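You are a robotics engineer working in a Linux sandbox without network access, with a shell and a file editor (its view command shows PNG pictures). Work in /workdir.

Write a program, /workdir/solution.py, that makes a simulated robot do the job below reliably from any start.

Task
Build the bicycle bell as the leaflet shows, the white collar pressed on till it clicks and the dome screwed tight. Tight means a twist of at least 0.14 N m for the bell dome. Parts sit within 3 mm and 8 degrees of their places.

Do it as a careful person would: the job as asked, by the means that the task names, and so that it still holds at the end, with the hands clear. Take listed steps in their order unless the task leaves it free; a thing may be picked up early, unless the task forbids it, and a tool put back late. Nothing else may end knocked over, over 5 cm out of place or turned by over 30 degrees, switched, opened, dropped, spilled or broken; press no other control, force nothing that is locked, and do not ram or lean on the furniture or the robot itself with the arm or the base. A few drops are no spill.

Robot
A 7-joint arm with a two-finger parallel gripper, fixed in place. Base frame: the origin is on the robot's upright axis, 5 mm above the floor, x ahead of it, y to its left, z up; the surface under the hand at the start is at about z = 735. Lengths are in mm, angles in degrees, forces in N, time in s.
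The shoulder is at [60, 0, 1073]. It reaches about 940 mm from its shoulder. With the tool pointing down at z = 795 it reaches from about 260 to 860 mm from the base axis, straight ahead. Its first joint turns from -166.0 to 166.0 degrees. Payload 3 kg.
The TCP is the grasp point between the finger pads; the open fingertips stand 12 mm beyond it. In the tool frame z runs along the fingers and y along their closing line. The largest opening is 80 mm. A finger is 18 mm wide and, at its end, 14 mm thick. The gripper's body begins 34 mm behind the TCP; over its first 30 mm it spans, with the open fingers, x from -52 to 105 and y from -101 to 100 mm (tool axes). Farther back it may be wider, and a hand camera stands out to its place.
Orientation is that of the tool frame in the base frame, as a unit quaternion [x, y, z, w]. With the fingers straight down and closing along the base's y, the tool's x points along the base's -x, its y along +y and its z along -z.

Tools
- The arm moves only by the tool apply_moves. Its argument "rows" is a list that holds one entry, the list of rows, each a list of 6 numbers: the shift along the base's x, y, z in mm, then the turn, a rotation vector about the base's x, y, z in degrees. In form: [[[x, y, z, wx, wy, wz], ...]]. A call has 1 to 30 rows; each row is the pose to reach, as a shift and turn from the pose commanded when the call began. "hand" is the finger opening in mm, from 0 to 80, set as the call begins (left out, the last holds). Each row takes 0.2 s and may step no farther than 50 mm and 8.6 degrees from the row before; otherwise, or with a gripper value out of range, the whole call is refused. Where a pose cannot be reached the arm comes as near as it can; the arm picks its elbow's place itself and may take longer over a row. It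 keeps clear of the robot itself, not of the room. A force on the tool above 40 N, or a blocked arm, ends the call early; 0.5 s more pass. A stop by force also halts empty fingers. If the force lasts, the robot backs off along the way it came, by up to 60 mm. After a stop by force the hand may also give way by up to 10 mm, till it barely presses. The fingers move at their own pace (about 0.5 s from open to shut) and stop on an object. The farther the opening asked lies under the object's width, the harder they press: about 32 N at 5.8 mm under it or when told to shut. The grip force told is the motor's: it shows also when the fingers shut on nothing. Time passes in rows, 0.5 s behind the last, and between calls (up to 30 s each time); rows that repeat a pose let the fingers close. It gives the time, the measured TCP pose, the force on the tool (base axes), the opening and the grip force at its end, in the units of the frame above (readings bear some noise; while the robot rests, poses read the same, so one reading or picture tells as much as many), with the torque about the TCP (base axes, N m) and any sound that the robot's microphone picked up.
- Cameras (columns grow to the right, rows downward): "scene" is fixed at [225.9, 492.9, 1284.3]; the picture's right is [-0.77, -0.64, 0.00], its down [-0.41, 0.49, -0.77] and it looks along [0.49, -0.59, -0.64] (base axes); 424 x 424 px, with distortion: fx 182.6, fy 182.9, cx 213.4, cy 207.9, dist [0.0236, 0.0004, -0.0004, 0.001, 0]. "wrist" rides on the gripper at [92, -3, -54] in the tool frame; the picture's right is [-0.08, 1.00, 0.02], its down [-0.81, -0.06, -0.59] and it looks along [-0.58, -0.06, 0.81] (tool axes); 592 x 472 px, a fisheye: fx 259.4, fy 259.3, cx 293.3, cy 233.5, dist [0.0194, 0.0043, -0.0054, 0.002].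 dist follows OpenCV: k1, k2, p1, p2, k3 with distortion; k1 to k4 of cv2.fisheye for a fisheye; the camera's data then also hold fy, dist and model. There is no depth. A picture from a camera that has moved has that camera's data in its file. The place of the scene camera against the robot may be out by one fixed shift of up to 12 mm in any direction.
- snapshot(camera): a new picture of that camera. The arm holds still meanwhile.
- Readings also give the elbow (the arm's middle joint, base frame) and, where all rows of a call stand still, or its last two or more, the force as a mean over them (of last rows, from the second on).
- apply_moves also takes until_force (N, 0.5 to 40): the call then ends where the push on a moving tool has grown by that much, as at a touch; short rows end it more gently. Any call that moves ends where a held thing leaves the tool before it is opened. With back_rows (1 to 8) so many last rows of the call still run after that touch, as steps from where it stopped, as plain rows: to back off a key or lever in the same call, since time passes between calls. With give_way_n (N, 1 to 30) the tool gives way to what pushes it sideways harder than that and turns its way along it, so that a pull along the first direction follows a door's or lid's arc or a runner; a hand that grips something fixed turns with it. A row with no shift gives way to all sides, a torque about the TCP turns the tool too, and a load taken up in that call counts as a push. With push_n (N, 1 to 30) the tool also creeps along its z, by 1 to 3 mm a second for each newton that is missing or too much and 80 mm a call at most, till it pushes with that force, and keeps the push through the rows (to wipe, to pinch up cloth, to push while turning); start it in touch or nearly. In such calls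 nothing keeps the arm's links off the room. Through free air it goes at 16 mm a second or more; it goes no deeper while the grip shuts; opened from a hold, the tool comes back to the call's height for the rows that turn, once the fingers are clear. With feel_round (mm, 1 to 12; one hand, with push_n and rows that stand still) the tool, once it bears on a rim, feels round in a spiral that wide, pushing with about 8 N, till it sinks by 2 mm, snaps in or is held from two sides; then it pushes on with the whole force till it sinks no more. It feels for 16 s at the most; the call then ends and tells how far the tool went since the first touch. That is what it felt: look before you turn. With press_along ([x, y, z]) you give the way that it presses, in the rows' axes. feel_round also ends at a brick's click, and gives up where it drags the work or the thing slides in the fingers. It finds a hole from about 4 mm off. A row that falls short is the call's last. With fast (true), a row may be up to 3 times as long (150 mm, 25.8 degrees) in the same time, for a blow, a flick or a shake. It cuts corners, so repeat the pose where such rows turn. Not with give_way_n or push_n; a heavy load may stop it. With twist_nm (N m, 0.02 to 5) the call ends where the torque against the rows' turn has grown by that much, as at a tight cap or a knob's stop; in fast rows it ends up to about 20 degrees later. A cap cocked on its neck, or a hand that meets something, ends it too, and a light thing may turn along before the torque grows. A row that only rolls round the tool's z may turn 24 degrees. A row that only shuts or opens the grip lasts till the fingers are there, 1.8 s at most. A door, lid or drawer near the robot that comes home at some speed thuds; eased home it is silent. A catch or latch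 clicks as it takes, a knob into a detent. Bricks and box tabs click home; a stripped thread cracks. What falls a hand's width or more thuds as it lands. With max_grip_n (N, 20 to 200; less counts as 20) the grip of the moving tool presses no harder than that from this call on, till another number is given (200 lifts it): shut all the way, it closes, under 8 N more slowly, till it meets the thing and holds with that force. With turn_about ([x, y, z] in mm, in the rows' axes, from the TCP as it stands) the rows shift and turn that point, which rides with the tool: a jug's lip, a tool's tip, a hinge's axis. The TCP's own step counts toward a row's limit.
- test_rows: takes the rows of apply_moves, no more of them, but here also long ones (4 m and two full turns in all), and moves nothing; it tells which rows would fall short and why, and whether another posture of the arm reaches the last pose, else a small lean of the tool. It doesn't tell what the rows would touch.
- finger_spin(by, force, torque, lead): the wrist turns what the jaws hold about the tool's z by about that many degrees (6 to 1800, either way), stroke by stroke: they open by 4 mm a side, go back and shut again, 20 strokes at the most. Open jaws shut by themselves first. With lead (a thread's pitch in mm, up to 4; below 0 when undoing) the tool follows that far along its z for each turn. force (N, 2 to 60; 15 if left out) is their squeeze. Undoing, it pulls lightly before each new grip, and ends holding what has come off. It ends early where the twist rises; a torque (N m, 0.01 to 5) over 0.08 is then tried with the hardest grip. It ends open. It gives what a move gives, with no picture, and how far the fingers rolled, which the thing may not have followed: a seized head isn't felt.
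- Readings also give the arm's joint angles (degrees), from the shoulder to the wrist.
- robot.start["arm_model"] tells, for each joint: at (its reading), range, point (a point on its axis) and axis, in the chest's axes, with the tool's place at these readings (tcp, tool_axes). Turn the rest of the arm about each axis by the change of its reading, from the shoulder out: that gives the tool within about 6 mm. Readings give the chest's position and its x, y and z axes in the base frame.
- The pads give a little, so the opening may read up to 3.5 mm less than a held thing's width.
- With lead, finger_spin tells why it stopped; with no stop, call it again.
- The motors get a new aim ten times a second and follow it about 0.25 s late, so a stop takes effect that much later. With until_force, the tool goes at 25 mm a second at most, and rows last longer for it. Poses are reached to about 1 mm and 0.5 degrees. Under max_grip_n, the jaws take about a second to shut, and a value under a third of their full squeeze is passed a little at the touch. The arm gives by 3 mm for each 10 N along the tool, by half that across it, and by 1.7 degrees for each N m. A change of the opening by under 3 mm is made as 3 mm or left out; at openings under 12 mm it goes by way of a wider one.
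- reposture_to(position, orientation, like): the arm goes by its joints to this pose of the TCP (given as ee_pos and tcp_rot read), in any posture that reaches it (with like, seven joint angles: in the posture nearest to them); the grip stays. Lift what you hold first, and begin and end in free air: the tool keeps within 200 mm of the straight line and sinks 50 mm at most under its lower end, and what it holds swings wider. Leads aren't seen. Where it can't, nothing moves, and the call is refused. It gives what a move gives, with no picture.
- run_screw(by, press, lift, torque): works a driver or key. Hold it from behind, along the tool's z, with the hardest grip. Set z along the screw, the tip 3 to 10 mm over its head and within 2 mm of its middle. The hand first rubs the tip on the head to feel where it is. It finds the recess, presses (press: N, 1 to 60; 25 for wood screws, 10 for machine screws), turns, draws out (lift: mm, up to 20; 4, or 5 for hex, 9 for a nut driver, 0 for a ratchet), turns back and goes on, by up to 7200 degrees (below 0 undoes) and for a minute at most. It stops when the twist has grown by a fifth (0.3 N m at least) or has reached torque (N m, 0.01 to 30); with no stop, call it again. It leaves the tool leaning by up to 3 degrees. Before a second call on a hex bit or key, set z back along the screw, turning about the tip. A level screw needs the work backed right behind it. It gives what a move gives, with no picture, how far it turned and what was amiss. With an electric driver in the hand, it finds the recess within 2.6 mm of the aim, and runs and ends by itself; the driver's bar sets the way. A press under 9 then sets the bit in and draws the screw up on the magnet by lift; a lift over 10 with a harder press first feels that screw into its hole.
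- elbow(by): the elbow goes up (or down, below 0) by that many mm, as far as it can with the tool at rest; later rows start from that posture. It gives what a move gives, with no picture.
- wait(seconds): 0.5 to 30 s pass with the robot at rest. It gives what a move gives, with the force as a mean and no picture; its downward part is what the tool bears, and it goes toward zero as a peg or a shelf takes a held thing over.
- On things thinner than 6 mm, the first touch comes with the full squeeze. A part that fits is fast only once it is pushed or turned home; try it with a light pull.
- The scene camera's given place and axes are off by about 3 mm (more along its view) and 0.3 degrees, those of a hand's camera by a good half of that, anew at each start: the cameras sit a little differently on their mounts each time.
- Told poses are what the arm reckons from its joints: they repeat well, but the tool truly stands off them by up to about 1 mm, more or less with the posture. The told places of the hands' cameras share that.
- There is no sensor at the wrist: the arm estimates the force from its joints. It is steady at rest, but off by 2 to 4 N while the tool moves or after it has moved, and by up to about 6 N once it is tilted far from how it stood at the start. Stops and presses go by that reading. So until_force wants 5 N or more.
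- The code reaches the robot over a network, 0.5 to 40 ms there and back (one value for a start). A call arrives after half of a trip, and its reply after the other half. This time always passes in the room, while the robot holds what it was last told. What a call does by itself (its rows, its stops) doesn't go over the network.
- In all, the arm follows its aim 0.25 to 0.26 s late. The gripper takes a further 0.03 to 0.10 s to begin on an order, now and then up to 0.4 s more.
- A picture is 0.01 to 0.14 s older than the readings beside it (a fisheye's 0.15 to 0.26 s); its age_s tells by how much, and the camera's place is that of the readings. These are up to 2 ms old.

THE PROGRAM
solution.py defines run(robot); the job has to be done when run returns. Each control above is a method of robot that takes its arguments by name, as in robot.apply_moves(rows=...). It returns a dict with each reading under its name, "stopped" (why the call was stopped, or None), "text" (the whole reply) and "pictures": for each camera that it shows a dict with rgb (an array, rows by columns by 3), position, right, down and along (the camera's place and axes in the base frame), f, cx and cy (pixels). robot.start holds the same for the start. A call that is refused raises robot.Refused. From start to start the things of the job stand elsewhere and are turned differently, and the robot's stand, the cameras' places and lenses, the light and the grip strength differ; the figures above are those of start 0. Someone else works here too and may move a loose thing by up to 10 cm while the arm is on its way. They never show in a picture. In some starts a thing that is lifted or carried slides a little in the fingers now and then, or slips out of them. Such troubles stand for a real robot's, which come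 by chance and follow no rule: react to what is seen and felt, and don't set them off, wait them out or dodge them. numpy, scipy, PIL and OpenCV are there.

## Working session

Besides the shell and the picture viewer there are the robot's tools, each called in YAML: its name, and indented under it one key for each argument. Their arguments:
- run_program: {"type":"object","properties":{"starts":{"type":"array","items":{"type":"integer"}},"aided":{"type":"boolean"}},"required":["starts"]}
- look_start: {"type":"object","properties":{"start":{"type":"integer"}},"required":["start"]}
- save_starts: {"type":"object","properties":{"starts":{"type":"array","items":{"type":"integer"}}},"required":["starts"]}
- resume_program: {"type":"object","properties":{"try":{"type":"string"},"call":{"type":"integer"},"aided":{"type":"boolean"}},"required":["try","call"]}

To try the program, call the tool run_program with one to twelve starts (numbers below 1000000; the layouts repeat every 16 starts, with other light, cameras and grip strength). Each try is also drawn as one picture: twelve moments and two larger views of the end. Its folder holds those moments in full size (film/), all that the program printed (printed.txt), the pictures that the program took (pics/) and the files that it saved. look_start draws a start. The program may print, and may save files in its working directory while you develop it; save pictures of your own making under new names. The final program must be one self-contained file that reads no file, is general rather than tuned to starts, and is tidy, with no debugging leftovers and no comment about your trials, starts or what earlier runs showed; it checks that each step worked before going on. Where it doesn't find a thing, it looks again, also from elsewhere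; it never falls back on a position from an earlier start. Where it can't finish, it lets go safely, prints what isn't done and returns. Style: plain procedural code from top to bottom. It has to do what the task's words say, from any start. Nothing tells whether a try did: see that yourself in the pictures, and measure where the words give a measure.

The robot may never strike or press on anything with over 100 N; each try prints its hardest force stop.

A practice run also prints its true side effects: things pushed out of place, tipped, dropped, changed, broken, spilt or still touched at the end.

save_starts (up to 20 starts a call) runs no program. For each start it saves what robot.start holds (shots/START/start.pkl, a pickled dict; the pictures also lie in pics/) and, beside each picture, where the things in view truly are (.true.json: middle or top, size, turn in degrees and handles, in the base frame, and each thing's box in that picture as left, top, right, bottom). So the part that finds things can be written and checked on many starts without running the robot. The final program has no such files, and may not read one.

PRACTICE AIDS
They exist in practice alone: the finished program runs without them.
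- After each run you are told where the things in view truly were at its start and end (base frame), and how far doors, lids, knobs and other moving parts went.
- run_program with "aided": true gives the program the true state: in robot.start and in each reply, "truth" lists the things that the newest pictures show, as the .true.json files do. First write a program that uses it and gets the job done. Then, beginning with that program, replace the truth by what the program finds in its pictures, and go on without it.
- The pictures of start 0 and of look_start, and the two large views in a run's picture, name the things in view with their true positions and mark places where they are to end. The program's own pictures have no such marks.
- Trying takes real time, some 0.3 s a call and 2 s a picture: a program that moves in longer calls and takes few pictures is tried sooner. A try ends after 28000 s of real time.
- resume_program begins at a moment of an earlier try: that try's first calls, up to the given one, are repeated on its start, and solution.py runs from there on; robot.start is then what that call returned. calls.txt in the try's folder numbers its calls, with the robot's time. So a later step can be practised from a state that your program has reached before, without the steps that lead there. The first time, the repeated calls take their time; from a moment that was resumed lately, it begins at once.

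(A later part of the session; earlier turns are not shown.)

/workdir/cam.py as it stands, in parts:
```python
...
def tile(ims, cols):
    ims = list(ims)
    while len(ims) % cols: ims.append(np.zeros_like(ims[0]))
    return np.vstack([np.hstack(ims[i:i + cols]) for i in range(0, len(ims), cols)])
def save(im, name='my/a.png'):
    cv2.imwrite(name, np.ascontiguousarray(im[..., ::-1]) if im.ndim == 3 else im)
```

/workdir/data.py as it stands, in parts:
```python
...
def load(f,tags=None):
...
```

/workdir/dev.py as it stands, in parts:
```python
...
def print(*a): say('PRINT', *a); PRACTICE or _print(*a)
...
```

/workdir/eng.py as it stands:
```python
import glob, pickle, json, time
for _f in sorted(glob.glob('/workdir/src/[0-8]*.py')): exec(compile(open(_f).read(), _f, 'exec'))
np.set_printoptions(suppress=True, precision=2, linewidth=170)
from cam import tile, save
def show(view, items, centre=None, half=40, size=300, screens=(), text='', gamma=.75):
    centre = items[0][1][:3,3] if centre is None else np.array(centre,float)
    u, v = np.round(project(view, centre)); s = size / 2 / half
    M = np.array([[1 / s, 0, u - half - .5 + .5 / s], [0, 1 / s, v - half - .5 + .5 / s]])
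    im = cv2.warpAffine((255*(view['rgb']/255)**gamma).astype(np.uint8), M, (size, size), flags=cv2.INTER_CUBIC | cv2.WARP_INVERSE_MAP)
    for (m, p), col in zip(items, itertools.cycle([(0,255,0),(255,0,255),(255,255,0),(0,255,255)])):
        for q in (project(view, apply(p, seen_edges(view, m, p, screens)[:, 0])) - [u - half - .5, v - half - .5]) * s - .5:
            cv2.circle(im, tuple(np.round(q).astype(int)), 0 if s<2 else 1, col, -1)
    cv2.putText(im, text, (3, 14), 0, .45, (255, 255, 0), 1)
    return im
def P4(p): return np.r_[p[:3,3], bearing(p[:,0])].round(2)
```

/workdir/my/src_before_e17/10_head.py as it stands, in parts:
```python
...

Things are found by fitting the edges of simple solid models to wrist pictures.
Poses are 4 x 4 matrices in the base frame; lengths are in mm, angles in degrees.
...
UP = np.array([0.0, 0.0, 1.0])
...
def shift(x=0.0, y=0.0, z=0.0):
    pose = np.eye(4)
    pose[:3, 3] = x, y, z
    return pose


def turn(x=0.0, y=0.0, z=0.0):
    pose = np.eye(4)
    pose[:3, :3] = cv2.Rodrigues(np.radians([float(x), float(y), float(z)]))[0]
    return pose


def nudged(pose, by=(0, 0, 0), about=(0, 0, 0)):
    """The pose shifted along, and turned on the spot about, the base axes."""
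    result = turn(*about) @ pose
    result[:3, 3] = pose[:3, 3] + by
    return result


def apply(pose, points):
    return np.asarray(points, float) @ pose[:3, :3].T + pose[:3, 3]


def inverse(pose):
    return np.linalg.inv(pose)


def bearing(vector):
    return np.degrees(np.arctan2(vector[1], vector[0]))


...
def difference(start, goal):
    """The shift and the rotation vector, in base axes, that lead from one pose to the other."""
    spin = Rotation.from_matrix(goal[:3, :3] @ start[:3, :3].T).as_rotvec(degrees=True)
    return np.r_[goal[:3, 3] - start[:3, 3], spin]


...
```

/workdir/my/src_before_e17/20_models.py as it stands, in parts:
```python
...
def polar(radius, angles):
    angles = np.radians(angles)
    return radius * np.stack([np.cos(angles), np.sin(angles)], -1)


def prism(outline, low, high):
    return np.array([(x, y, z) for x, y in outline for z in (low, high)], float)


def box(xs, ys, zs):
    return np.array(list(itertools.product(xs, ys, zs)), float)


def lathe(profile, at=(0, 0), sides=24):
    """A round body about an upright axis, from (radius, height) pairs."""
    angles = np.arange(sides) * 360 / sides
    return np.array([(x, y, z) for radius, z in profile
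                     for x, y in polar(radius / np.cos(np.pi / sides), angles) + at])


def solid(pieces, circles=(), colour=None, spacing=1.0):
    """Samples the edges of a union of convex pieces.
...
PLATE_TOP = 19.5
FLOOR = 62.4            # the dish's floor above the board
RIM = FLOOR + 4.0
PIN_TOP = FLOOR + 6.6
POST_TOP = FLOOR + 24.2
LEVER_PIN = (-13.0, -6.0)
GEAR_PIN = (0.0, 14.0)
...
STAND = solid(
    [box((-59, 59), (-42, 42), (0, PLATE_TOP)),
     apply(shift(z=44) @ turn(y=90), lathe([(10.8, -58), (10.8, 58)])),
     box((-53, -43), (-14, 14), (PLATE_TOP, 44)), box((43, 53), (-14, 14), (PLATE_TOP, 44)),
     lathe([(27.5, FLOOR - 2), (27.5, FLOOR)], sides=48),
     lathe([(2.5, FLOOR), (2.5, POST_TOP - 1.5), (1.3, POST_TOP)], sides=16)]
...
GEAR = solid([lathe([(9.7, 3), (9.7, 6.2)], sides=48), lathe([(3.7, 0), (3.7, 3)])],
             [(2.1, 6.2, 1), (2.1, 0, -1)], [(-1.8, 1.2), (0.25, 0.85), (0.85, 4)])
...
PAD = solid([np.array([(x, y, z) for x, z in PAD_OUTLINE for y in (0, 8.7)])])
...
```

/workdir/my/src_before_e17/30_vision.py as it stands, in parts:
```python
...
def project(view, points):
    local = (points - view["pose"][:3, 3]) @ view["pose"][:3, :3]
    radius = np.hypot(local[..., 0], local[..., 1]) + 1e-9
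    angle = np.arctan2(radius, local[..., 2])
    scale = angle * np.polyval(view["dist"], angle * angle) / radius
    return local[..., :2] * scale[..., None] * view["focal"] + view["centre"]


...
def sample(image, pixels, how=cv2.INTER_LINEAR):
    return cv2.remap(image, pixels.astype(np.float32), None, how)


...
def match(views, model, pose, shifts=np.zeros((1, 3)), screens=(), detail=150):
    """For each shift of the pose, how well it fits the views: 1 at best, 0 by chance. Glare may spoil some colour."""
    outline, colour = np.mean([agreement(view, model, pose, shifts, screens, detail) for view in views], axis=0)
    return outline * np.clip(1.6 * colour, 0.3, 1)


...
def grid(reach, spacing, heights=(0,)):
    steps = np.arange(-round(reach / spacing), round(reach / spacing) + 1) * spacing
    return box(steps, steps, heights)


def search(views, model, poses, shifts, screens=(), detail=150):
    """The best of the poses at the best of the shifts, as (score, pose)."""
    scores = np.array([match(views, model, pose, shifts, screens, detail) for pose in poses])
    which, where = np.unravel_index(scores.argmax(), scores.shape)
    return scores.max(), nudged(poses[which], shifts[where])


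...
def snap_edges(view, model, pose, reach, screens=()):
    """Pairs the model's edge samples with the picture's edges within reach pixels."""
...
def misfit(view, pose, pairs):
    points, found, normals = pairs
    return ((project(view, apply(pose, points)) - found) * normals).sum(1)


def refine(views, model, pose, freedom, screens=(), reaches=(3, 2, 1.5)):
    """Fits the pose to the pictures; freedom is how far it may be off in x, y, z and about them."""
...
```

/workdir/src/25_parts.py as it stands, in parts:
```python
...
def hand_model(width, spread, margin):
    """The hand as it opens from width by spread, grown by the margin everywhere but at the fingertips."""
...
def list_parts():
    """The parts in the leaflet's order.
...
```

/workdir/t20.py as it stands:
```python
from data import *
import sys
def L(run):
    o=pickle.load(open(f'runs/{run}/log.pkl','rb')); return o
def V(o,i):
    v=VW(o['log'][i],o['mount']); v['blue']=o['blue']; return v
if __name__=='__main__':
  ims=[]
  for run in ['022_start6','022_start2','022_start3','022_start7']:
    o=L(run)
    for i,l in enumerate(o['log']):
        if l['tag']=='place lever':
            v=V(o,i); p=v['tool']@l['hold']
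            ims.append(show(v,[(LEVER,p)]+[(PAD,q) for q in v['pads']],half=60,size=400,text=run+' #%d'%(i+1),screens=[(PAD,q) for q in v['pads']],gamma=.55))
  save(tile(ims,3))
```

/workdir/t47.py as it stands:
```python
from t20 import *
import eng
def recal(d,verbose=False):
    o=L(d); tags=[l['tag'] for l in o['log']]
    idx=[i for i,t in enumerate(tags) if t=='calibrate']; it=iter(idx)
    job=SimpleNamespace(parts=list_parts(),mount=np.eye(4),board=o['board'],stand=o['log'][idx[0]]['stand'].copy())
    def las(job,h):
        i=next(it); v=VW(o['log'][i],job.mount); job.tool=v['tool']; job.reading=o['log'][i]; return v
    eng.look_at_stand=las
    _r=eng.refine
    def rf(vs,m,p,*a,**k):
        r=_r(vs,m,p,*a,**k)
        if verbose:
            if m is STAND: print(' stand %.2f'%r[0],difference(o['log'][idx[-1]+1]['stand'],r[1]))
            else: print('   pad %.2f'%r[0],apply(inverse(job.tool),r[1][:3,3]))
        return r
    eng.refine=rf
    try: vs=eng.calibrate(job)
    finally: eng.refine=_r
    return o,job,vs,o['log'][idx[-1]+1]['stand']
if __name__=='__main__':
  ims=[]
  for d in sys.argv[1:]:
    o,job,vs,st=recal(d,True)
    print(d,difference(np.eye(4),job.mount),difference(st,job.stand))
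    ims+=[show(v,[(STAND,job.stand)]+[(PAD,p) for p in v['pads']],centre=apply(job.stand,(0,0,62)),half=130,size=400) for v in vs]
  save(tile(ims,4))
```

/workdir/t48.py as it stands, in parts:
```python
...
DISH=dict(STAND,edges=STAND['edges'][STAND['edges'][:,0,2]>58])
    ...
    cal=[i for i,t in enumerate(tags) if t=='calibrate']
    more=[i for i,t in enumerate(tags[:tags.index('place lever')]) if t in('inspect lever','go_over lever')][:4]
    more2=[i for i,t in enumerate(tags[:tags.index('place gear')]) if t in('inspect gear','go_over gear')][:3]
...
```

View /workdir/my/a.png

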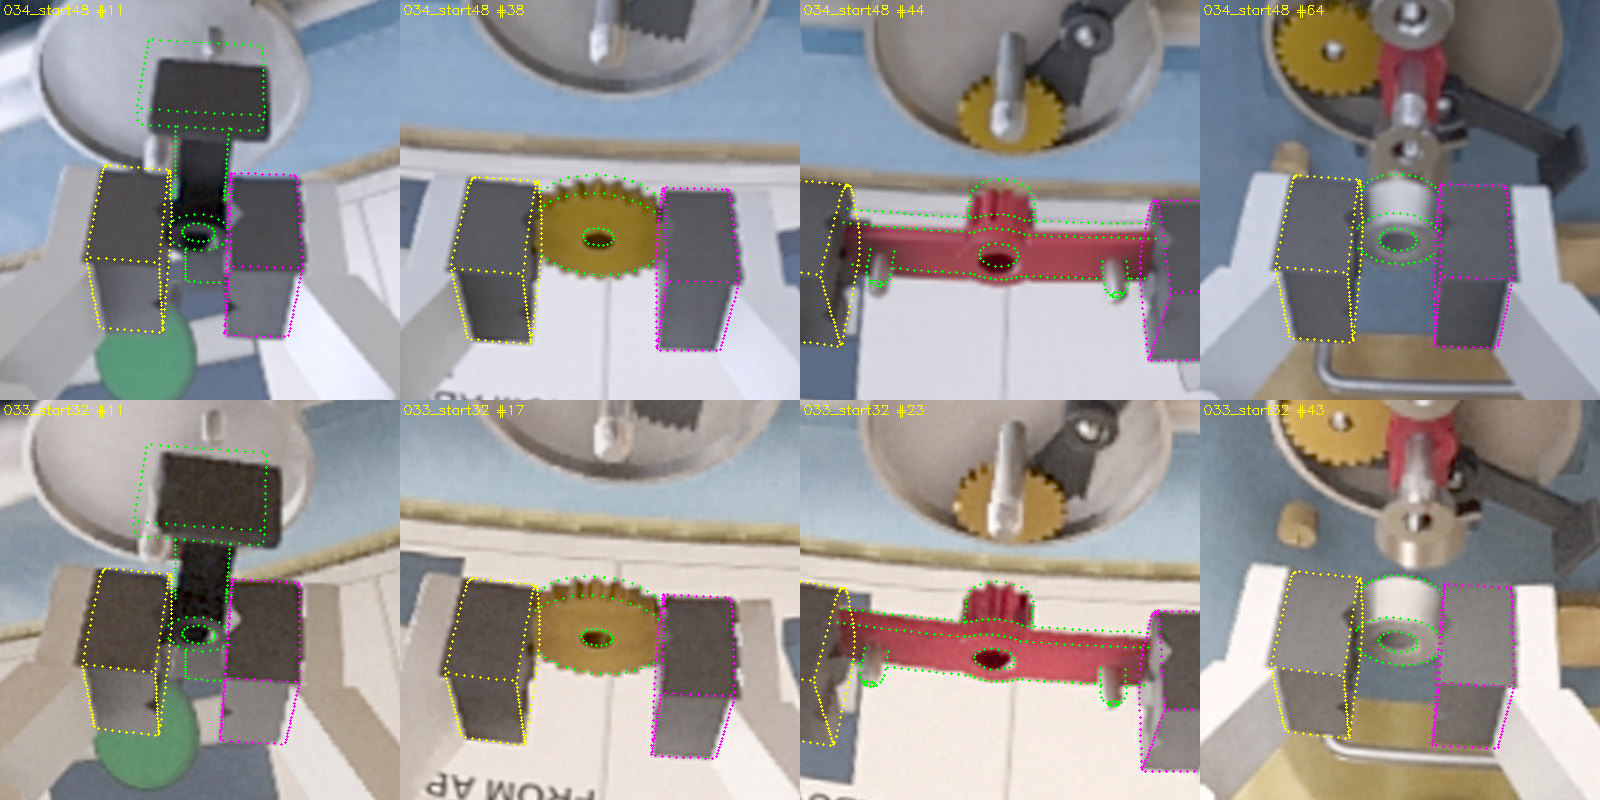

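```bash
cd /workdir && cat > t50.py <<'EOF'
from t48 import *
ims=[]
for run in ('034_start48','033_start34','034_start52','033_start32','034_start53'):
    o=L(run); tags=[l['tag'] for l in o['log']]; cal=[i for i,t in enumerate(tags) if t=='calibrate']; st=o['log'][cal[-1]+1]['stand']
    vs=[V(o,i) for i in cal]; zs=np.arange(-1.2,2.1,.3)
    LOW=dict(STAND,edges=STAND['edges'][STAND['edges'][:,0,2]<25])
    print(run)
    for n,m in (('all',STAND),('dish',DISH),('low',LOW)): print(' ',n.ljust(5),match(vs,m,st,grid(0,1,zs),detail=2000))
    for v in vs: 
        s,p=search([v],DISH,[st],grid(3,.2),detail=2000); print('   view %.2f'%s,(p[:3,3]-st[:3,3])@v['tool'][:3,:3])
    if run in('034_start48','033_start32'): ims+=[show(v,[(STAND,st)],centre=apply(st,(0,0,68)),half=60,size=400) for v in vs]
save(tile(ims,4))
EOF
OMP_NUM_THREADS=1 python3 t50.py
```

```text
034_start48
  all   [0.44 0.45 0.47 0.47 0.48 0.48 0.48 0.47 0.47 0.46 0.46]
  dish  [0.47 0.49 0.5  0.51 0.51 0.51 0.5  0.49 0.47 0.46 0.45]
  low   [0.43 0.43 0.44 0.44 0.44 0.45 0.45 0.45 0.45 0.45 0.45]
   view 0.52 [-0.46  0.71  0.  ]
   view 0.58 [-0.2   0.01 -0.  ]
   view 0.58 [0. 0. 0.]
   view 0.48 [ 0.16  0.12 -0.  ]
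033_start34
  all   [0.46 0.47 0.48 0.48 0.49 0.49 0.5  0.5  0.49 0.49 0.48]
  dish  [0.47 0.48 0.48 0.48 0.47 0.47 0.47 0.47 0.47 0.46 0.45]
  low   [0.46 0.47 0.48 0.49 0.49 0.5  0.5  0.51 0.51 0.5  0.5 ]
   view 0.56 [-0.9   0.69 -0.  ]
   view 0.60 [-0.32 -0.31 -0.  ]
   view 0.55 [-1.17  0.26 -0.  ]
   view 0.47 [ 0.49  0.4  -0.  ]
034_start52
  all   [0.45 0.45 0.46 0.46 0.46 0.46 0.46 0.46 0.46 0.45 0.45]
  dish  [0.51 0.52 0.52 0.52 0.52 0.51 0.51 0.51 0.5  0.49 0.47]
  low   [0.36 0.36 0.36 0.36 0.36 0.36 0.36 0.36 0.36 0.36 0.36]
   view 0.53 [-0.39  0.22 -0.  ]
   view 0.62 [-0.2  -0.02  0.  ]
   view 0.54 [-1.    0.21  0.  ]
   view 0.51 [-1.12 -0.32 -0.01]
033_start32
  all   [0.5  0.51 0.52 0.53 0.54 0.54 0.53 0.52 0.5  0.48 0.45]
  dish  [0.52 0.54 0.56 0.58 0.6  0.6  0.59 0.57 0.54 0.5  0.45]
  low   [0.51 0.51 0.52 0.52 0.52 0.52 0.51 0.51 0.5  0.49 0.49]
   view 0.65 [ 0.2  -0.04 -0.  ]
   view 0.70 [-0.2   0.01 -0.  ]
   view 0.58 [0. 0. 0.]
   view 0.49 [-0.16 -0.12  0.  ]
034_start53
  all   [0.49 0.5  0.51 0.52 0.52 0.52 0.51 0.5  0.49 0.47 0.45]
  dish  [0.5  0.52 0.54 0.55 0.56 0.56 0.55 0.53 0.5  0.47 0.43]
  low   [0.49 0.5  0.5  0.49 0.49 0.49 0.48 0.48 0.47 0.47 0.46]
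   view 0.52 [-0.42  0.14 -0.  ]
   view 0.64 [-0.28 -0.05  0.  ]
   view 0.57 [0. 0. 0.]
   view 0.51 [-0.02  0.2  -0.  ]
```

View /workdir/my/a.png

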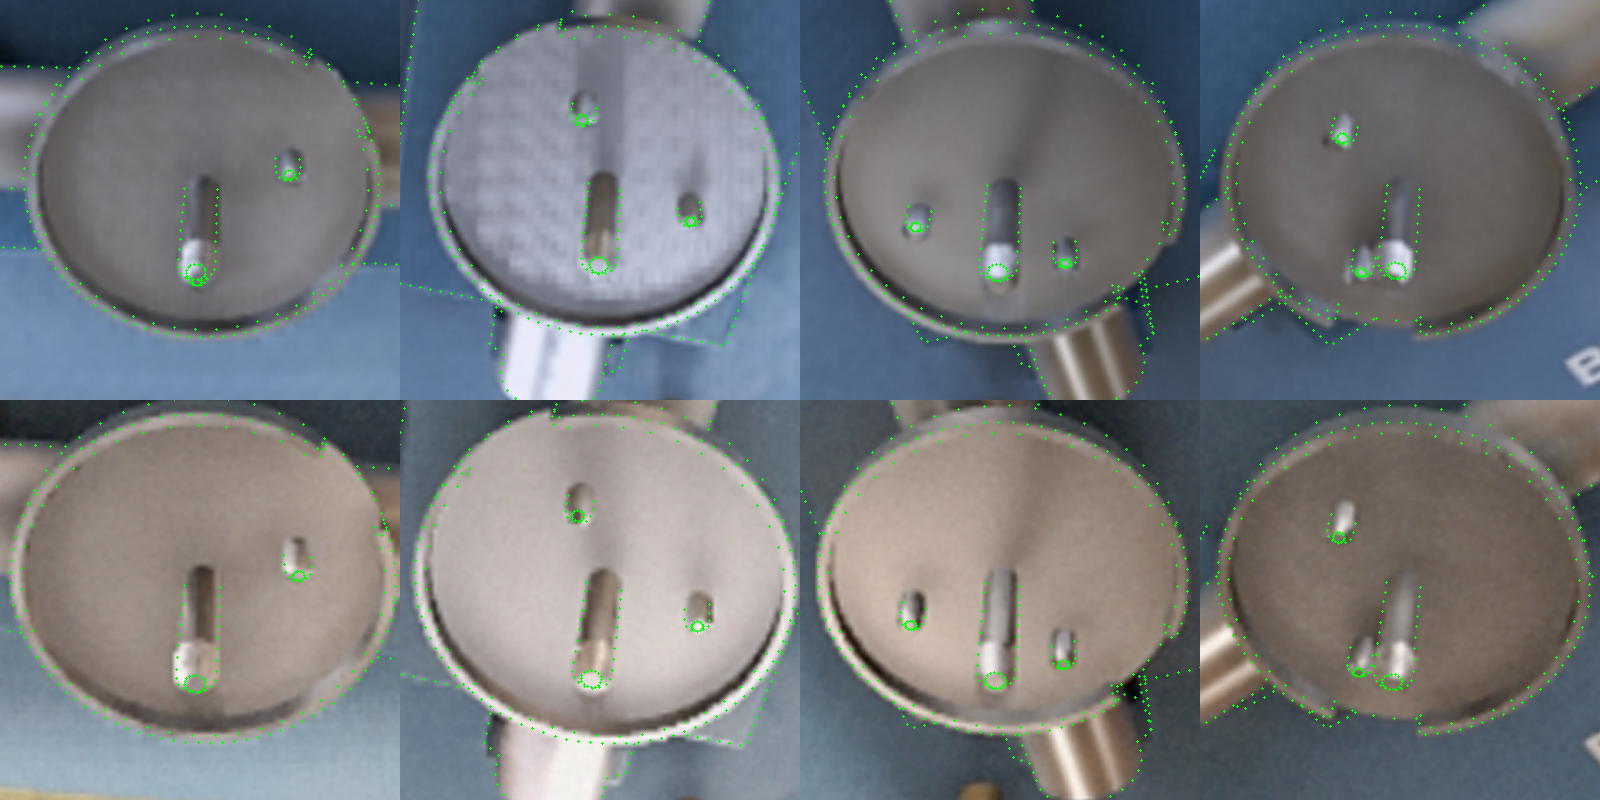

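```bash
cd /workdir && cat > t51.py <<'EOF'
# per-edge-class offsets (mm, outward/up in the picture) with the stand's height set by the parts
from t48 import *
D=[]
for d in sorted(glob.glob('runs/029_*')+glob.glob('runs/03[034]_*')):
    o=L(d[5:]); s=open(d+'/log.txt').read(); tags=[l['tag'] for l in o['log']]
    seats=np.median([float(x) for x in re.findall(r'seat (?:lever|gear|striker arm|left ring|right ring) \S+ \[\s*(\S+)',s) if abs(float(x))<3])
    cal=[i for i,t in enumerate(tags) if t=='calibrate']; st=o['log'][cal[-1]+1]['stand']; vs=[V(o,i) for i in cal]
    dz=[]
    for p in list_parts():
        if p.holder is not None and not p.period:
            q=o['board']@shift(*p.holder); sc=[(STAND,st)]
            r=search(vs,p.model,[q],grid(3,.5,np.arange(-3,3.1,.5)),sc)[1]; a,r=refine(vs,p.model,r,(1,1,2,0,0,0),sc,(2,1.5)); dz.append((r[2,3]-q[2,3],a))
    D.append((d[5:],seats,st,vs,np.array(dz))); print(d[5:].ljust(12),'%.2f'%seats,D[-1][4].T.ravel())
R=np.array([[x[1],*x[4][:,0]] for x in D]); print(R.mean(0),(R[:,:1]-R[:,1:]).std(0),(R[:,0]-np.median(R[:,1:],axis=1)).std())
pickle.dump(D,open('my/cal.pkl','wb'))
EOF
OMP_NUM_THREADS=1 python3 t51.py
```

```text
029_start18  -0.26 [-0.66 -0.5  -0.75 -0.75  0.85  0.46  0.69  0.82]
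029_start19  -0.27 [-0.94 -0.66 -1.48 -2.17  0.85  0.47  0.51  0.81]
029_start23  -0.36 [ 0.69 -0.23 -0.08  0.04  0.89  0.37  0.5   0.85]
029_start28  -0.46 [-1.4  -1.   -1.54 -1.23  0.84  0.41  0.49  0.8 ]
029_start30  -0.67 [ 0.44 -0.14  1.26  0.29  0.82  0.29  0.4   0.84]
029_start59  -0.33 [0.58 0.82 0.41 0.6  0.8  0.3  0.64 0.81]
030_start21  -0.48 [ 0.19  0.9  -0.4  -0.21  0.83  0.33  0.62  0.77]
030_start24  -0.63 [-1.79 -0.42 -1.38 -1.35  0.84  0.31  0.7   0.79]
033_start32  -0.33 [-1.29 -0.63 -0.9  -0.77  0.85  0.47  0.59  0.83]
033_start33  -0.15 [-0.89 -0.4  -1.92 -1.79  0.82  0.26  0.62  0.78]
033_start34  0.55 [1.11 0.97 0.35 0.89 0.83 0.34 0.76 0.84]
033_start35  -0.22 [ 0.6  -0.38 -0.47  0.32  0.86  0.28  0.48  0.8 ]
033_start36  -0.63 [2.04 0.43 1.06 1.55 0.82 0.3  0.41 0.8 ]
033_start37  -0.41 [1.56 3.08 3.43 1.1  0.87 0.09 0.32 0.86]
033_start38  -0.78 [1.18 0.62 0.78 0.99 0.88 0.45 0.76 0.89]
033_start39  -0.74 [1.53 0.59 0.56 1.52 0.83 0.41 0.63 0.8 ]
033_start40  -0.40 [-1.49 -0.36 -1.58 -1.18  0.87  0.26  0.41  0.8 ]
033_start41  -0.51 [-1.01 -0.23 -0.99 -0.69  0.81  0.3   0.49  0.79]
033_start42  -0.10 [-1.35 -0.27 -0.98 -0.91  0.9   0.33  0.5   0.9 ]
033_start44  -0.62 [-1.5  -0.35 -1.21 -1.01  0.81  0.41  0.64  0.8 ]
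034_start36  -0.44 [-0.77 -0.67 -1.04 -0.59  0.81  0.32  0.63  0.79]
034_start37  -0.77 [1.12 0.3  0.27 0.63 0.88 0.36 0.63 0.86]
034_start45  -0.35 [1.27 0.5  0.72 1.33 0.88 0.28 0.58 0.86]
034_start46  -0.05 [-0.5  -0.64 -0.84 -0.26  0.87  0.46  0.51  0.87]
034_start47  -0.70 [-0.27 -0.45 -0.6  -0.31  0.81  0.36  0.58  0.79]
034_start48  1.12 [1.18 1.26 1.07 1.43 0.83 0.31 0.66 0.8 ]
034_start49  -0.39 [-0.22 -0.72 -0.72 -0.56  0.86  0.31  0.46  0.81]
034_start50  -0.52 [-0.25 -0.34 -0.63 -0.32  0.86  0.49  0.47  0.79]
034_start51  -0.63 [-0.22 -0.35 -0.96 -0.4   0.85  0.32  0.49  0.79]
034_start52  0.26 [1.91 1.06 0.89 1.43 0.85 0.33 0.48 0.82]
034_start53  -0.85 [-1.56  0.47 -0.47  0.08  0.86  0.41  0.52  0.86]
034_start54  -0.22 [-0.32 -0.29 -0.9  -0.76  0.87  0.34  0.46  0.84]
[-0.35 -0.03  0.06 -0.28 -0.09] [1.11 0.81 1.12 1.01] 0.9534901012341358
```

```bash
cd /workdir && cat > t52.py <<'EOF'
from t20 import *
import re
def solve(o,idx,free,pads_from=4,model=STAND,parts=False):
    tags=[l['tag'] for l in o['log']]; st=o['log'][tags.index('calibrate')+4]['stand']
    views=[V(o,i) for i in idx]; sights=[(v,model,None) for v in views]+[(v,PAD,p) for v in views[:pads_from] for p in v['pads']]
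    P=[]
    if parts:
        for p in list_parts():
            if p.name in('gear','collar'):
                q=o['board']@shift(*p.holder); r=search(views[:4],p.model,[q],grid(4,.5),[(STAND,st)])[1]
                sights+=[(v,p.model,len(P)) for v in views]; P.append(r)
    S=SimpleNamespace(); f0=views[0]['focal'].copy(); c0=views[0]['centre'].copy(); d0=views[0]['dist'].copy(); free=np.array(free,float)
    def settle(c):
        S.mount=shift(*c[:3])@turn(*c[3:6]); e=c[10:16]*free
        for v in views: v['pose']=v['told']@S.mount; v['focal']=f0*(1+e[0]/100); v['centre']=c0+e[1:3]; v['dist']=d0+[0,0,0,e[3]/100,0]
        S.stand=nudged(st,c[6:9],(e[4],e[5],c[9]))
        return [S.stand if f is None else S.stand@inverse(st)@nudged(P[f],(*c[16+2*f:18+2*f],0)) if isinstance(f,int) else f for _,_,f in sights]
    c=np.r_[difference(np.eye(4),o['mount']),np.zeros(14)]; places=settle(c)
    for reach in (3,3,2,2,1.5):
        pairs=[snap_edges(v,m,p,reach,[] if m is PAD else [(hand_model(round(v['width']),0,0),v['tool'])]+([] if m is model else [(STAND,st)])) for (v,m,_),p in zip(sights,places)]
        r=least_squares(lambda c:np.concatenate([.3*c[:3],3*c[3:6],.1*c[10:]]+[misfit(s[0],p,q) for s,p,q in zip(sights,settle(c),pairs)]),c,loss='soft_l1',f_scale=.3); c=r.x
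        places=settle(c)
    return c,r.cost,match(views[:4],model,S.stand,detail=2000)[0]
if __name__=='__main__':
  for d in ['034_start48','033_start34','034_start52','033_start32','033_start36','033_start44','034_start53','033_start38']:
    o=L(d); tags=[l['tag'] for l in o['log']]
    cal=[i for i,t in enumerate(tags) if t=='calibrate']
    more=[i for i,t in enumerate(tags[:tags.index('place lever')]) if t in('inspect lever','go_over lever')][:4]
    print(d,o['log'][0]['pictures']['wrist']['f'])
    for fr in ((0,0,0,0,0,0),(1,0,0,0,0,0),(1,1,1,1,0,0),(0,0,0,0,1,1),(1,1,1,1,1,1)):
        c,cost,m=solve(o,cal+more,fr,parts=True); print('  ',c[:6],'dz %.2f'%c[8],c[10:16],'cost %.0f match %.2f'%(cost,m))
EOF
OMP_NUM_THREADS=1 python3 t52.py
```

```text
034_start48 256.4
   [1.24 1.93 0.31 0.33 0.02 0.06] dz 0.37 [-0. -0.  0.  0. -0.  0.] cost 165 match 0.48
   [ 1.07  1.89  1.2   0.27  0.1  -0.  ] dz 0.75 [-0.68  0.   -0.    0.   -0.   -0.  ] cost 163 match 0.48
   [ 0.68  2.25  1.09 -0.55 -0.55 -0.09] dz 0.38 [-0.39 -3.45  4.34 -0.23  0.    0.  ] cost 158 match 0.49
   [1.24 1.87 0.29 0.3  0.02 0.05] dz 0.39 [ 0.    0.   -0.   -0.   -0.18 -0.25] cost 164 match 0.48
   [ 0.66  2.17  1.23 -0.48 -0.5  -0.09] dz 0.42 [-0.49 -3.28  3.83 -0.25 -0.06 -0.2 ] cost 158 match 0.49
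033_start34 278.7
   [ 1.92  0.48 -0.02 -0.03  0.29 -0.15] dz 0.52 [ 0.  0. -0. -0. -0.  0.] cost 156 match 0.49
   [ 1.75  0.39  1.06 -0.11  0.37 -0.21] dz 0.86 [-0.8 -0.   0.   0.  -0.  -0. ] cost 154 match 0.49
   [ 1.91  0.31  0.69  0.43  0.32 -0.12] dz 0.87 [-0.45  0.11 -2.69 -0.26 -0.    0.  ] cost 152 match 0.50
   [ 2.04  0.39 -0.02 -0.07  0.24 -0.13] dz 0.61 [-0.   -0.    0.   -0.   -0.16 -0.2 ] cost 155 match 0.50
   [ 2.01  0.25  0.74  0.52  0.19 -0.09] dz 0.90 [-0.5  -0.3  -3.23 -0.22 -0.09 -0.29] cost 155 match 0.50
034_start52 260.1
   [ 2.23  0.75 -0.77  0.13  0.23 -0.11] dz -0.14 [-0. -0.  0. -0.  0. -0.] cost 154 match 0.47
   [ 1.88  0.72  0.59  0.06  0.39 -0.17] dz 0.30 [-1.01 -0.    0.    0.    0.    0.  ] cost 152 match 0.47
   [ 2.02  0.64 -0.38  0.47  0.13 -0.07] dz 0.31 [-0.12 -0.82 -1.96 -0.48  0.   -0.  ] cost 151 match 0.47
   [ 2.22  0.7  -0.77  0.11  0.23 -0.12] dz -0.11 [ 0.    0.    0.   -0.   -0.04 -0.07] cost 155 match 0.47
   [ 2.04  0.56 -0.48  0.5   0.16 -0.07] dz 0.33 [-0.04 -0.67 -2.21 -0.52 -0.03 -0.14] cost 149 match 0.47
033_start32 283.0
   [ 2.17 -0.85 -0.46  0.16  0.09  0.23] dz 0.04 [ 0.  0. -0. -0.  0.  0.] cost 169 match 0.54
   [ 2.13 -0.83 -0.25  0.16  0.11  0.22] dz 0.11 [-0.14 -0.   -0.    0.   -0.   -0.  ] cost 167 match 0.54
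   [ 2.26 -0.74  0.27  0.53  0.15  0.26] dz 0.26 [-0.66  0.47 -1.77  0.4  -0.   -0.  ] cost 166 match 0.54
   [ 2.21 -0.85 -0.42  0.15  0.07  0.24] dz 0.09 [-0.    0.    0.    0.   -0.12 -0.07] cost 170 match 0.54
   [ 2.3  -0.78  0.24  0.54  0.12  0.27] dz 0.29 [-0.65  0.39 -1.9   0.45 -0.13 -0.12] cost 167 match 0.54
033_start36 280.7
   [-0.67  0.27 -2.21  0.07  0.02 -0.06] dz -0.45 [ 0. -0. -0.  0. -0.  0.] cost 150 match 0.47
   [-0.81  0.45 -1.04  0.09  0.08 -0.1 ] dz -0.10 [-0.88 -0.    0.    0.   -0.    0.  ] cost 150 match 0.48
   [-0.79  0.33 -1.29  0.36 -0.22 -0.05] dz -0.10 [-0.72 -1.37 -1.5   0.04 -0.   -0.  ] cost 147 match 0.48
   [-0.64  0.15 -2.14 -0.01  0.01 -0.06] dz -0.33 [ 0.    0.   -0.    0.   -0.15 -0.29] cost 149 match 0.47
   [-0.73  0.08 -1.76  0.24 -0.25 -0.03] dz -0.08 [-0.13 -1.42 -1.56 -0.32 -0.23 -0.34] cost 150 match 0.48
033_start44 267.9
   [-0.41 -2.39 -1.69 -0.07  0.14 -0.04] dz -0.05 [-0. -0. -0.  0. -0. -0.] cost 170 match 0.50
   [-0.71 -2.21 -0.21 -0.07  0.27 -0.08] dz 0.36 [-1.04 -0.   -0.    0.   -0.   -0.  ] cost 164 match 0.51
   [-0.6  -2.25 -0.23  0.41 -0.22  0.01] dz 0.49 [-1.09 -2.05 -2.35  0.12 -0.    0.  ] cost 163 match 0.51
   [-0.54 -2.46 -1.75 -0.09  0.19 -0.07] dz -0.11 [ 0.    0.   -0.   -0.    0.15  0.06] cost 167 match 0.50
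   [-0.75 -2.3  -0.1   0.35 -0.08 -0.03] dz 0.48 [-1.23 -1.69 -2.11  0.14  0.14  0.03] cost 159 match 0.52
034_start53 264.7
   [ 2.43 -0.42 -1.09 -0.14 -0.23  0.09] dz -0.00 [ 0. -0.  0. -0. -0.  0.] cost 174 match 0.52
   [ 2.35 -0.33 -0.57 -0.13 -0.2   0.09] dz 0.18 [-0.38 -0.   -0.    0.    0.    0.  ] cost 172 match 0.52
   [ 2.29 -0.3  -0.26 -0.28 -0.63  0.09] dz 0.23 [-0.71 -2.03  0.68  0.29 -0.   -0.  ] cost 169 match 0.52
   [ 2.5  -0.41 -1.06 -0.15 -0.26  0.11] dz 0.05 [ 0.    0.   -0.   -0.   -0.07 -0.05] cost 172 match 0.52
   [ 2.37 -0.29 -0.37 -0.32 -0.78  0.1 ] dz 0.21 [-0.6  -2.55  0.91  0.3  -0.1  -0.05] cost 168 match 0.52
033_start38 264.8
   [-0.15  0.76 -2.49 -0.06  0.13 -0.02] dz -0.57 [ 0. -0. -0. -0. -0.  0.] cost 169 match 0.53
   [-0.41  1.02 -1.11 -0.01  0.25 -0.06] dz -0.21 [-0.99  0.   -0.    0.   -0.    0.  ] cost 164 match 0.53
   [-0.4   0.88 -1.33  0.28  0.13 -0.01] dz -0.15 [-0.8  -0.49 -1.55 -0.11  0.   -0.  ] cost 165 match 0.53
   [-0.02  0.86 -2.42 -0.03  0.07  0.01] dz -0.49 [ 0.   0.  -0.  -0.  -0.2 -0. ] cost 168 match 0.54
   [-0.21  0.82 -1.8   0.33 -0.03  0.05] dz -0.16 [-0.33 -0.84 -1.94 -0.29 -0.2  -0.03] cost 166 match 0.54
```

```bash
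cd /workdir && cat > t53.py <<'EOF'
from t20 import *
import matplotlib
EOF
python3 t53.py 2>&1 | tail -1; cat > t53.py <<'EOF'
# radial edge-strength profiles round the dish, in the plane of the rim, by direction from the camera
from t20 import *
D=pickle.load(open('my/cal.pkl','rb')); rs=np.arange(20,34,.1); cols=[]
for ang in (0,45,90,135,180):
    rows=[]
    for name,seats,st,vs,_ in sorted(D,key=lambda x:x[1]):
        st=nudged(st,(seats+.45)*UP); acc=[]
        for v in vs:
            a0=bearing(apply(inverse(st),v['pose'][:3,3]))
            A=np.r_[a0+ang+np.arange(-14,15,2),a0-ang+np.arange(-14,15,2)]
            P=np.dstack([np.array([polar(r,A) for r in rs]),np.full((len(rs),len(A)),RIM)])
            t=sample(v['tone'],project(v,apply(st,P)),cv2.INTER_CUBIC); g=np.linalg.norm(t[6:]-t[:-6],axis=2); acc.append((g/(g+10)).mean(1))
        rows.append(np.mean(acc,0))
    rows=np.array(rows); m=rows.mean(0); r=rs[3:-3]
    print(ang,[(round(r[i],1),round(m[i],2)) for i in range(2,len(m)-2) if m[i]==m[max(0,i-5):i+6].max()])
    im=cv2.cvtColor(cv2.resize(np.clip(rows*400,0,255).astype(np.uint8),(268,400),interpolation=0),cv2.COLOR_GRAY2RGB)
    for x in (26,27.55): cv2.line(im,(int((x-r[0])*20),0),(int((x-r[0])*20),400),(0,255,0))
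    cols.append(im)
save(tile(cols,5))
EOF
OMP_NUM_THREADS=1 python3 t53.py | sed 's/np.float..//g'
```

```text
ModuleNotFoundError: No module named 'matplotlib'
0 [((21.0), (0.14)), ((25.8), (0.41)), ((27.4), (0.66)), ((29.4), (0.66)), ((31.9), (0.28))]
45 [((21.5), (0.16)), ((25.9), (0.39)), ((27.8), (0.7)), ((30.9), (0.21))]
90 [((20.8), (0.23)), ((24.6), (0.52)), ((25.9), (0.69)), ((27.5), (0.71)), ((31.6), (0.19))]
135 [((23.3), (0.57)), ((25.6), (0.71)), ((27.6), (0.63))]
180 [((22.8), (0.5)), ((25.5), (0.66)), ((27.3), (0.5)), ((32.4), (0.12))]
```

View /workdir/my/a.png

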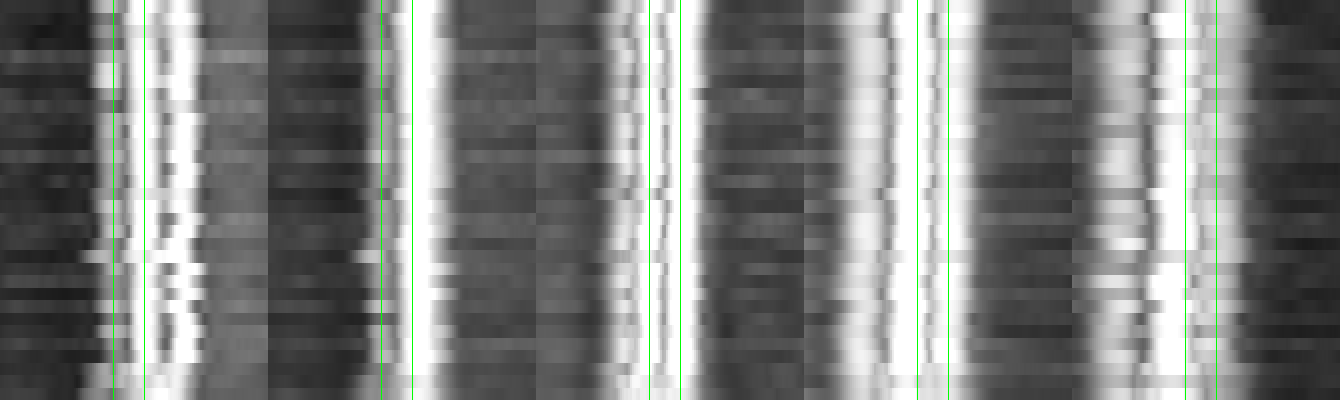

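```bash
cd /workdir && cat > t54.py <<'EOF'
from t47 import *
import eng
D=pickle.load(open('my/cal.pkl','rb'))
def mk(ri,ro,floor,sp=2.5,bar=10.8,plate=(59,42,19.5),stepa=8,pinw=1):
    m=solid([box((-plate[0],plate[0]),(-plate[1],plate[1]),(0,plate[2])),apply(shift(z=44)@turn(y=90),lathe([(bar,-58),(bar,58)])),
     box((-53,-43),(-14,14),(PLATE_TOP,44)),box((43,53),(-14,14),(PLATE_TOP,44)),lathe([(ro-.05,FLOOR-2),(ro-.05,FLOOR)],sides=48),
     lathe([(2.5,FLOOR),(2.5,POST_TOP-1.5),(1.3,POST_TOP)],sides=16)]+[lathe([(1.8,FLOOR),(1.8,PIN_TOP-1.5),(0.8,PIN_TOP)],pin,12) for pin in (LEVER_PIN,GEAR_PIN)]
     +[prism([*polar(ri,[a,a+8]),*polar(ro,[a,a+8])],FLOOR,RIM) for a in range(238,566,8)],spacing=sp)
    if floor: m['edges']=np.vstack([m['edges'],np.array([(((ri-.1)*c,(ri-.1)*s,FLOOR),(-s,c,0),UP,np.zeros(3)) for c,s in polar(1,np.arange(238,566,floor))])])
    return m
VAR=[STAND,mk(25.7,27.4,0),mk(25.7,27.4,5),mk(25.7,27.4,5,2.3),mk(25.7,27.4,0,2.3)]
k=int(sys.argv[1]); R=[]
for name,seats,st,vs,_ in D[k::2]:
    r=[seats]
    for m in VAR:
        eng.STAND=m; o,job,v2,s0=recal(name); r.append(job.stand[2,3]-st[2,3])
    zs=np.arange(-2,2.1,.1)
    r+=[zs[match(vs,m,st,grid(0,1,zs),detail=3000).argmax()] for m in VAR]
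    R.append(r); print(name.ljust(12),np.array(r))
R=np.array(R); print(R.mean(0),(R[:,:1]-R[:,1:]).std(0))
EOF
export OMP_NUM_THREADS=1; python3 t54.py 0 > my/o0.txt & python3 t54.py 1 > my/o1.txt; wait; cat my/o0.txt my/o1.txt
```

```text
029_start18  [-0.26  0.01  0.42  0.52  0.69  0.58  0.1   0.2   0.1   0.1   0.2 ]
029_start23  [-0.36  0.01  0.07  0.2   0.65  0.18  0.3   0.3   0.3   0.3   0.3 ]
029_start30  [-0.67  0.22  0.3   0.42  0.52  0.43  0.2   0.2   0.2   0.2   0.2 ]
030_start21  [-0.48  0.03  0.57  0.61  0.63  0.54  0.2   0.2   0.2   0.2   0.2 ]
033_start32  [-0.33  0.    0.34  0.45  0.44  0.59  0.1   0.2   0.1   0.1   0.1 ]
033_start34  [0.55 0.01 0.98 1.07 1.   0.92 0.7  1.1  1.1  1.1  1.1 ]
033_start36  [-0.63 -0.02  0.4   0.47  0.39  0.28  0.2   0.3   0.3   0.3   0.3 ]
033_start38  [-0.78 -0.05  0.01  0.16 -0.06 -0.11  0.2   0.2   0.2   0.2   0.2 ]
033_start40  [-0.4   0.01  0.61  0.76  0.33  0.23  0.5   0.5   0.5   0.5   0.5 ]
033_start42  [-0.1   0.    0.27  0.33  0.32  0.27  0.2   0.3   0.3   0.2   0.3 ]
034_start36  [-0.44 -0.    0.75  0.94  0.83  0.77  0.1   0.1   0.1   0.1   0.1 ]
034_start45  [-0.35 -0.43 -0.39  0.01  0.25  0.13  0.2   0.4   0.3   0.3   0.4 ]
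034_start47  [-0.7  -0.01  0.38  0.66  0.43  0.26  0.2   0.2   0.2   0.2   0.2 ]
034_start49  [-0.39  0.    0.39  0.55  0.5   0.39  0.3   0.4   0.4   0.3   0.3 ]
034_start51  [-0.63 -0.01  0.57  0.61  0.54  0.44  0.1   0.2   0.2   0.2   0.2 ]
034_start53  [-0.85 -0.01  0.65  0.64  0.62  0.49  0.    0.1   0.1   0.1   0.1 ]
[-0.43 -0.01  0.39  0.52  0.51  0.4   0.23  0.31  0.29  0.28  0.29] [0.35 0.38 0.34 0.29 0.28 0.24 0.18 0.2  0.21 0.19]
029_start19  [-0.27  0.02  0.54  0.59  0.47  0.4   0.2   0.3   0.2   0.2   0.3 ]
029_start28  [-0.46 -0.01  0.74  0.8   0.48  0.41  0.3   0.3   0.3   0.3   0.3 ]
029_start59  [-0.33  0.1   0.46  0.61  0.48  0.38  0.5   0.7   0.6   0.7   0.7 ]
030_start24  [-0.63  0.    0.76  0.8   0.78  0.75  0.3   0.3   0.3   0.3   0.3 ]
033_start33  [-0.15 -0.    0.66  0.74  0.72  0.68  0.2   0.4   0.3   0.3   0.4 ]
033_start35  [-0.22 -0.    0.35  0.47  0.47  0.39  0.3   0.3   0.3   0.3   0.3 ]
033_start37  [-0.41 -0.02  0.4   0.41  0.33  0.24  0.5   0.5   0.4   0.4   0.5 ]
033_start39  [-0.74  0.16  0.38  0.5   0.23 -0.02  0.1   0.1   0.1   0.2   0.2 ]
033_start41  [-0.51 -0.01  0.33  0.51  0.42  0.29  0.4   0.4   0.3   0.3   0.3 ]
033_start44  [-0.62  0.    0.25  0.41  0.29  0.22  0.3   0.3   0.3   0.3   0.3 ]
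034_start37  [-0.77 -0.03  0.22  0.28  0.22  0.18  0.2   0.3   0.2   0.2   0.3 ]
034_start46  [-0.05  0.02  0.59  0.38  0.32  0.24  0.3   0.4   0.3   0.3   0.3 ]
034_start48  [1.12 0.04 1.36 1.73 1.67 1.61 0.3  0.3  0.5  1.2  0.5 ]
034_start50  [-0.52  0.   -0.01  0.4   0.33  0.26  0.3   0.3   0.3   0.3   0.3 ]
034_start52  [ 0.26 -0.01 -0.27  0.75  0.54  0.42  0.8   0.9   0.9   0.9   1.  ]
034_start54  [-0.22 -0.    0.33  0.51  0.39  0.31  0.4   0.5   0.4   0.4   0.4 ]
[-0.28  0.02  0.44  0.62  0.51  0.42  0.34  0.39  0.36  0.41  0.4 ] [0.45 0.42 0.27 0.26 0.27 0.43 0.43 0.38 0.26 0.39]
```

```bash
cd /workdir && sed -n '1,/^    return m/p' t54.py > t55.py && cat >> t55.py <<'EOF'
from t48 import solve
import t48
k=int(sys.argv[1]); R=[]
VAR=[mk(25.7,27.4,5,2.3),mk(25.8,27.55,5,2.3),mk(25.85,27.65,5,2.3)]
for name,seats,st,vs,_ in D[k::2]:
    r=[seats]; mz=[]
    for m in VAR:
        eng.STAND=m; o,job,v2,s0=recal(name); r.append(job.stand[2,3]-st[2,3]); mz.append(job.mount[2,3]-o['mount'][2,3])
        # seat height of the gear under this calibration
        tags=[l['tag'] for l in o['log']]; idx=[i for i,t in enumerate(tags) if t=='seat_error gear'][-2:]
        g=list_parts()[1]; sv=[VW(o['log'][i],job.mount) for i in idx]
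        for v in sv: v['blue']=o['blue']
        s=o['log'][idx[-1]]['stand']; seat=nudged(s,(job.stand[2,3]-s[2,3])*UP)@g.seat
        p=search(sv,GEAR,[seat],grid(1.2,.4,np.arange(-3,3,.5)))[1]; p=refine(sv,GEAR,p,(1,1,2,0,0,0),(),(2,1.5))[1]; r.append(p[2,3]-seat[2,3])
    cal=[i for i,t in enumerate(tags) if t=='calibrate']
    more=[i for i,t in enumerate(tags[:tags.index('place lever')]) if t in('inspect lever','go_over lever')][:4]
    more2=[i for i,t in enumerate(tags[:tags.index('place gear')]) if t in('inspect gear','go_over gear')][:3]
    r.append(solve(o,cal+more+more2,4,VAR[0])[8])
    R.append(r+mz); print(name.ljust(12),np.array(r))
R=np.array(R); print(R.mean(0),R.std(0))
EOF
export OMP_NUM_THREADS=1; python3 t55.py 0 > my/o0.txt & python3 t55.py 1 > my/o1.txt; wait; grep -E "start(48|34|52|32)|^\[" my/o0.txt my/o1.txt; grep -h "seat gear" runs/03[34]*/log.txt | sed 's/.*seat gear [0-9.]* \[ *\([-0-9.]*\).*/\1/' | tr '\n' ' '
```

```text
my/o0.txt:033_start32  [-0.33  0.44 -0.46  0.1  -0.31 -0.04 -0.28  0.18]
my/o0.txt:033_start34  [ 0.55  1.   -0.9   0.62 -0.83  0.41 -0.89  0.67]
my/o0.txt:[-0.43  0.51 -0.63  0.06 -0.59 -0.11 -0.48  0.05  0.23 -0.05 -0.17] [0.32 0.24 0.45 0.27 0.44 0.25 0.46 0.2  0.15 0.16 0.16]
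my/o1.txt:034_start48  [ 1.12  1.67 -0.58  1.07 -0.38  0.88 -0.3   0.46]
my/o1.txt:034_start52  [ 0.26  0.54 -0.69  0.28 -0.52  0.1  -0.79  0.21]
my/o1.txt:[-0.28  0.51 -0.63  0.12 -0.56 -0.07 -0.56  0.03  0.18 -0.07 -0.21] [0.45 0.34 0.3  0.3  0.35 0.31 0.37 0.16 0.15 0.15 0.15]
0.15  -0.26 0.99 0.11 0.01 -0.18 -0.73 -0.19 -0.31 0.03 -0.06 -0.81 -0.43 -0.47 -0.35  0.02 -0.49 1.3 -0.13 -0.21 -0.26 0.59 0.13 -0.16 
```

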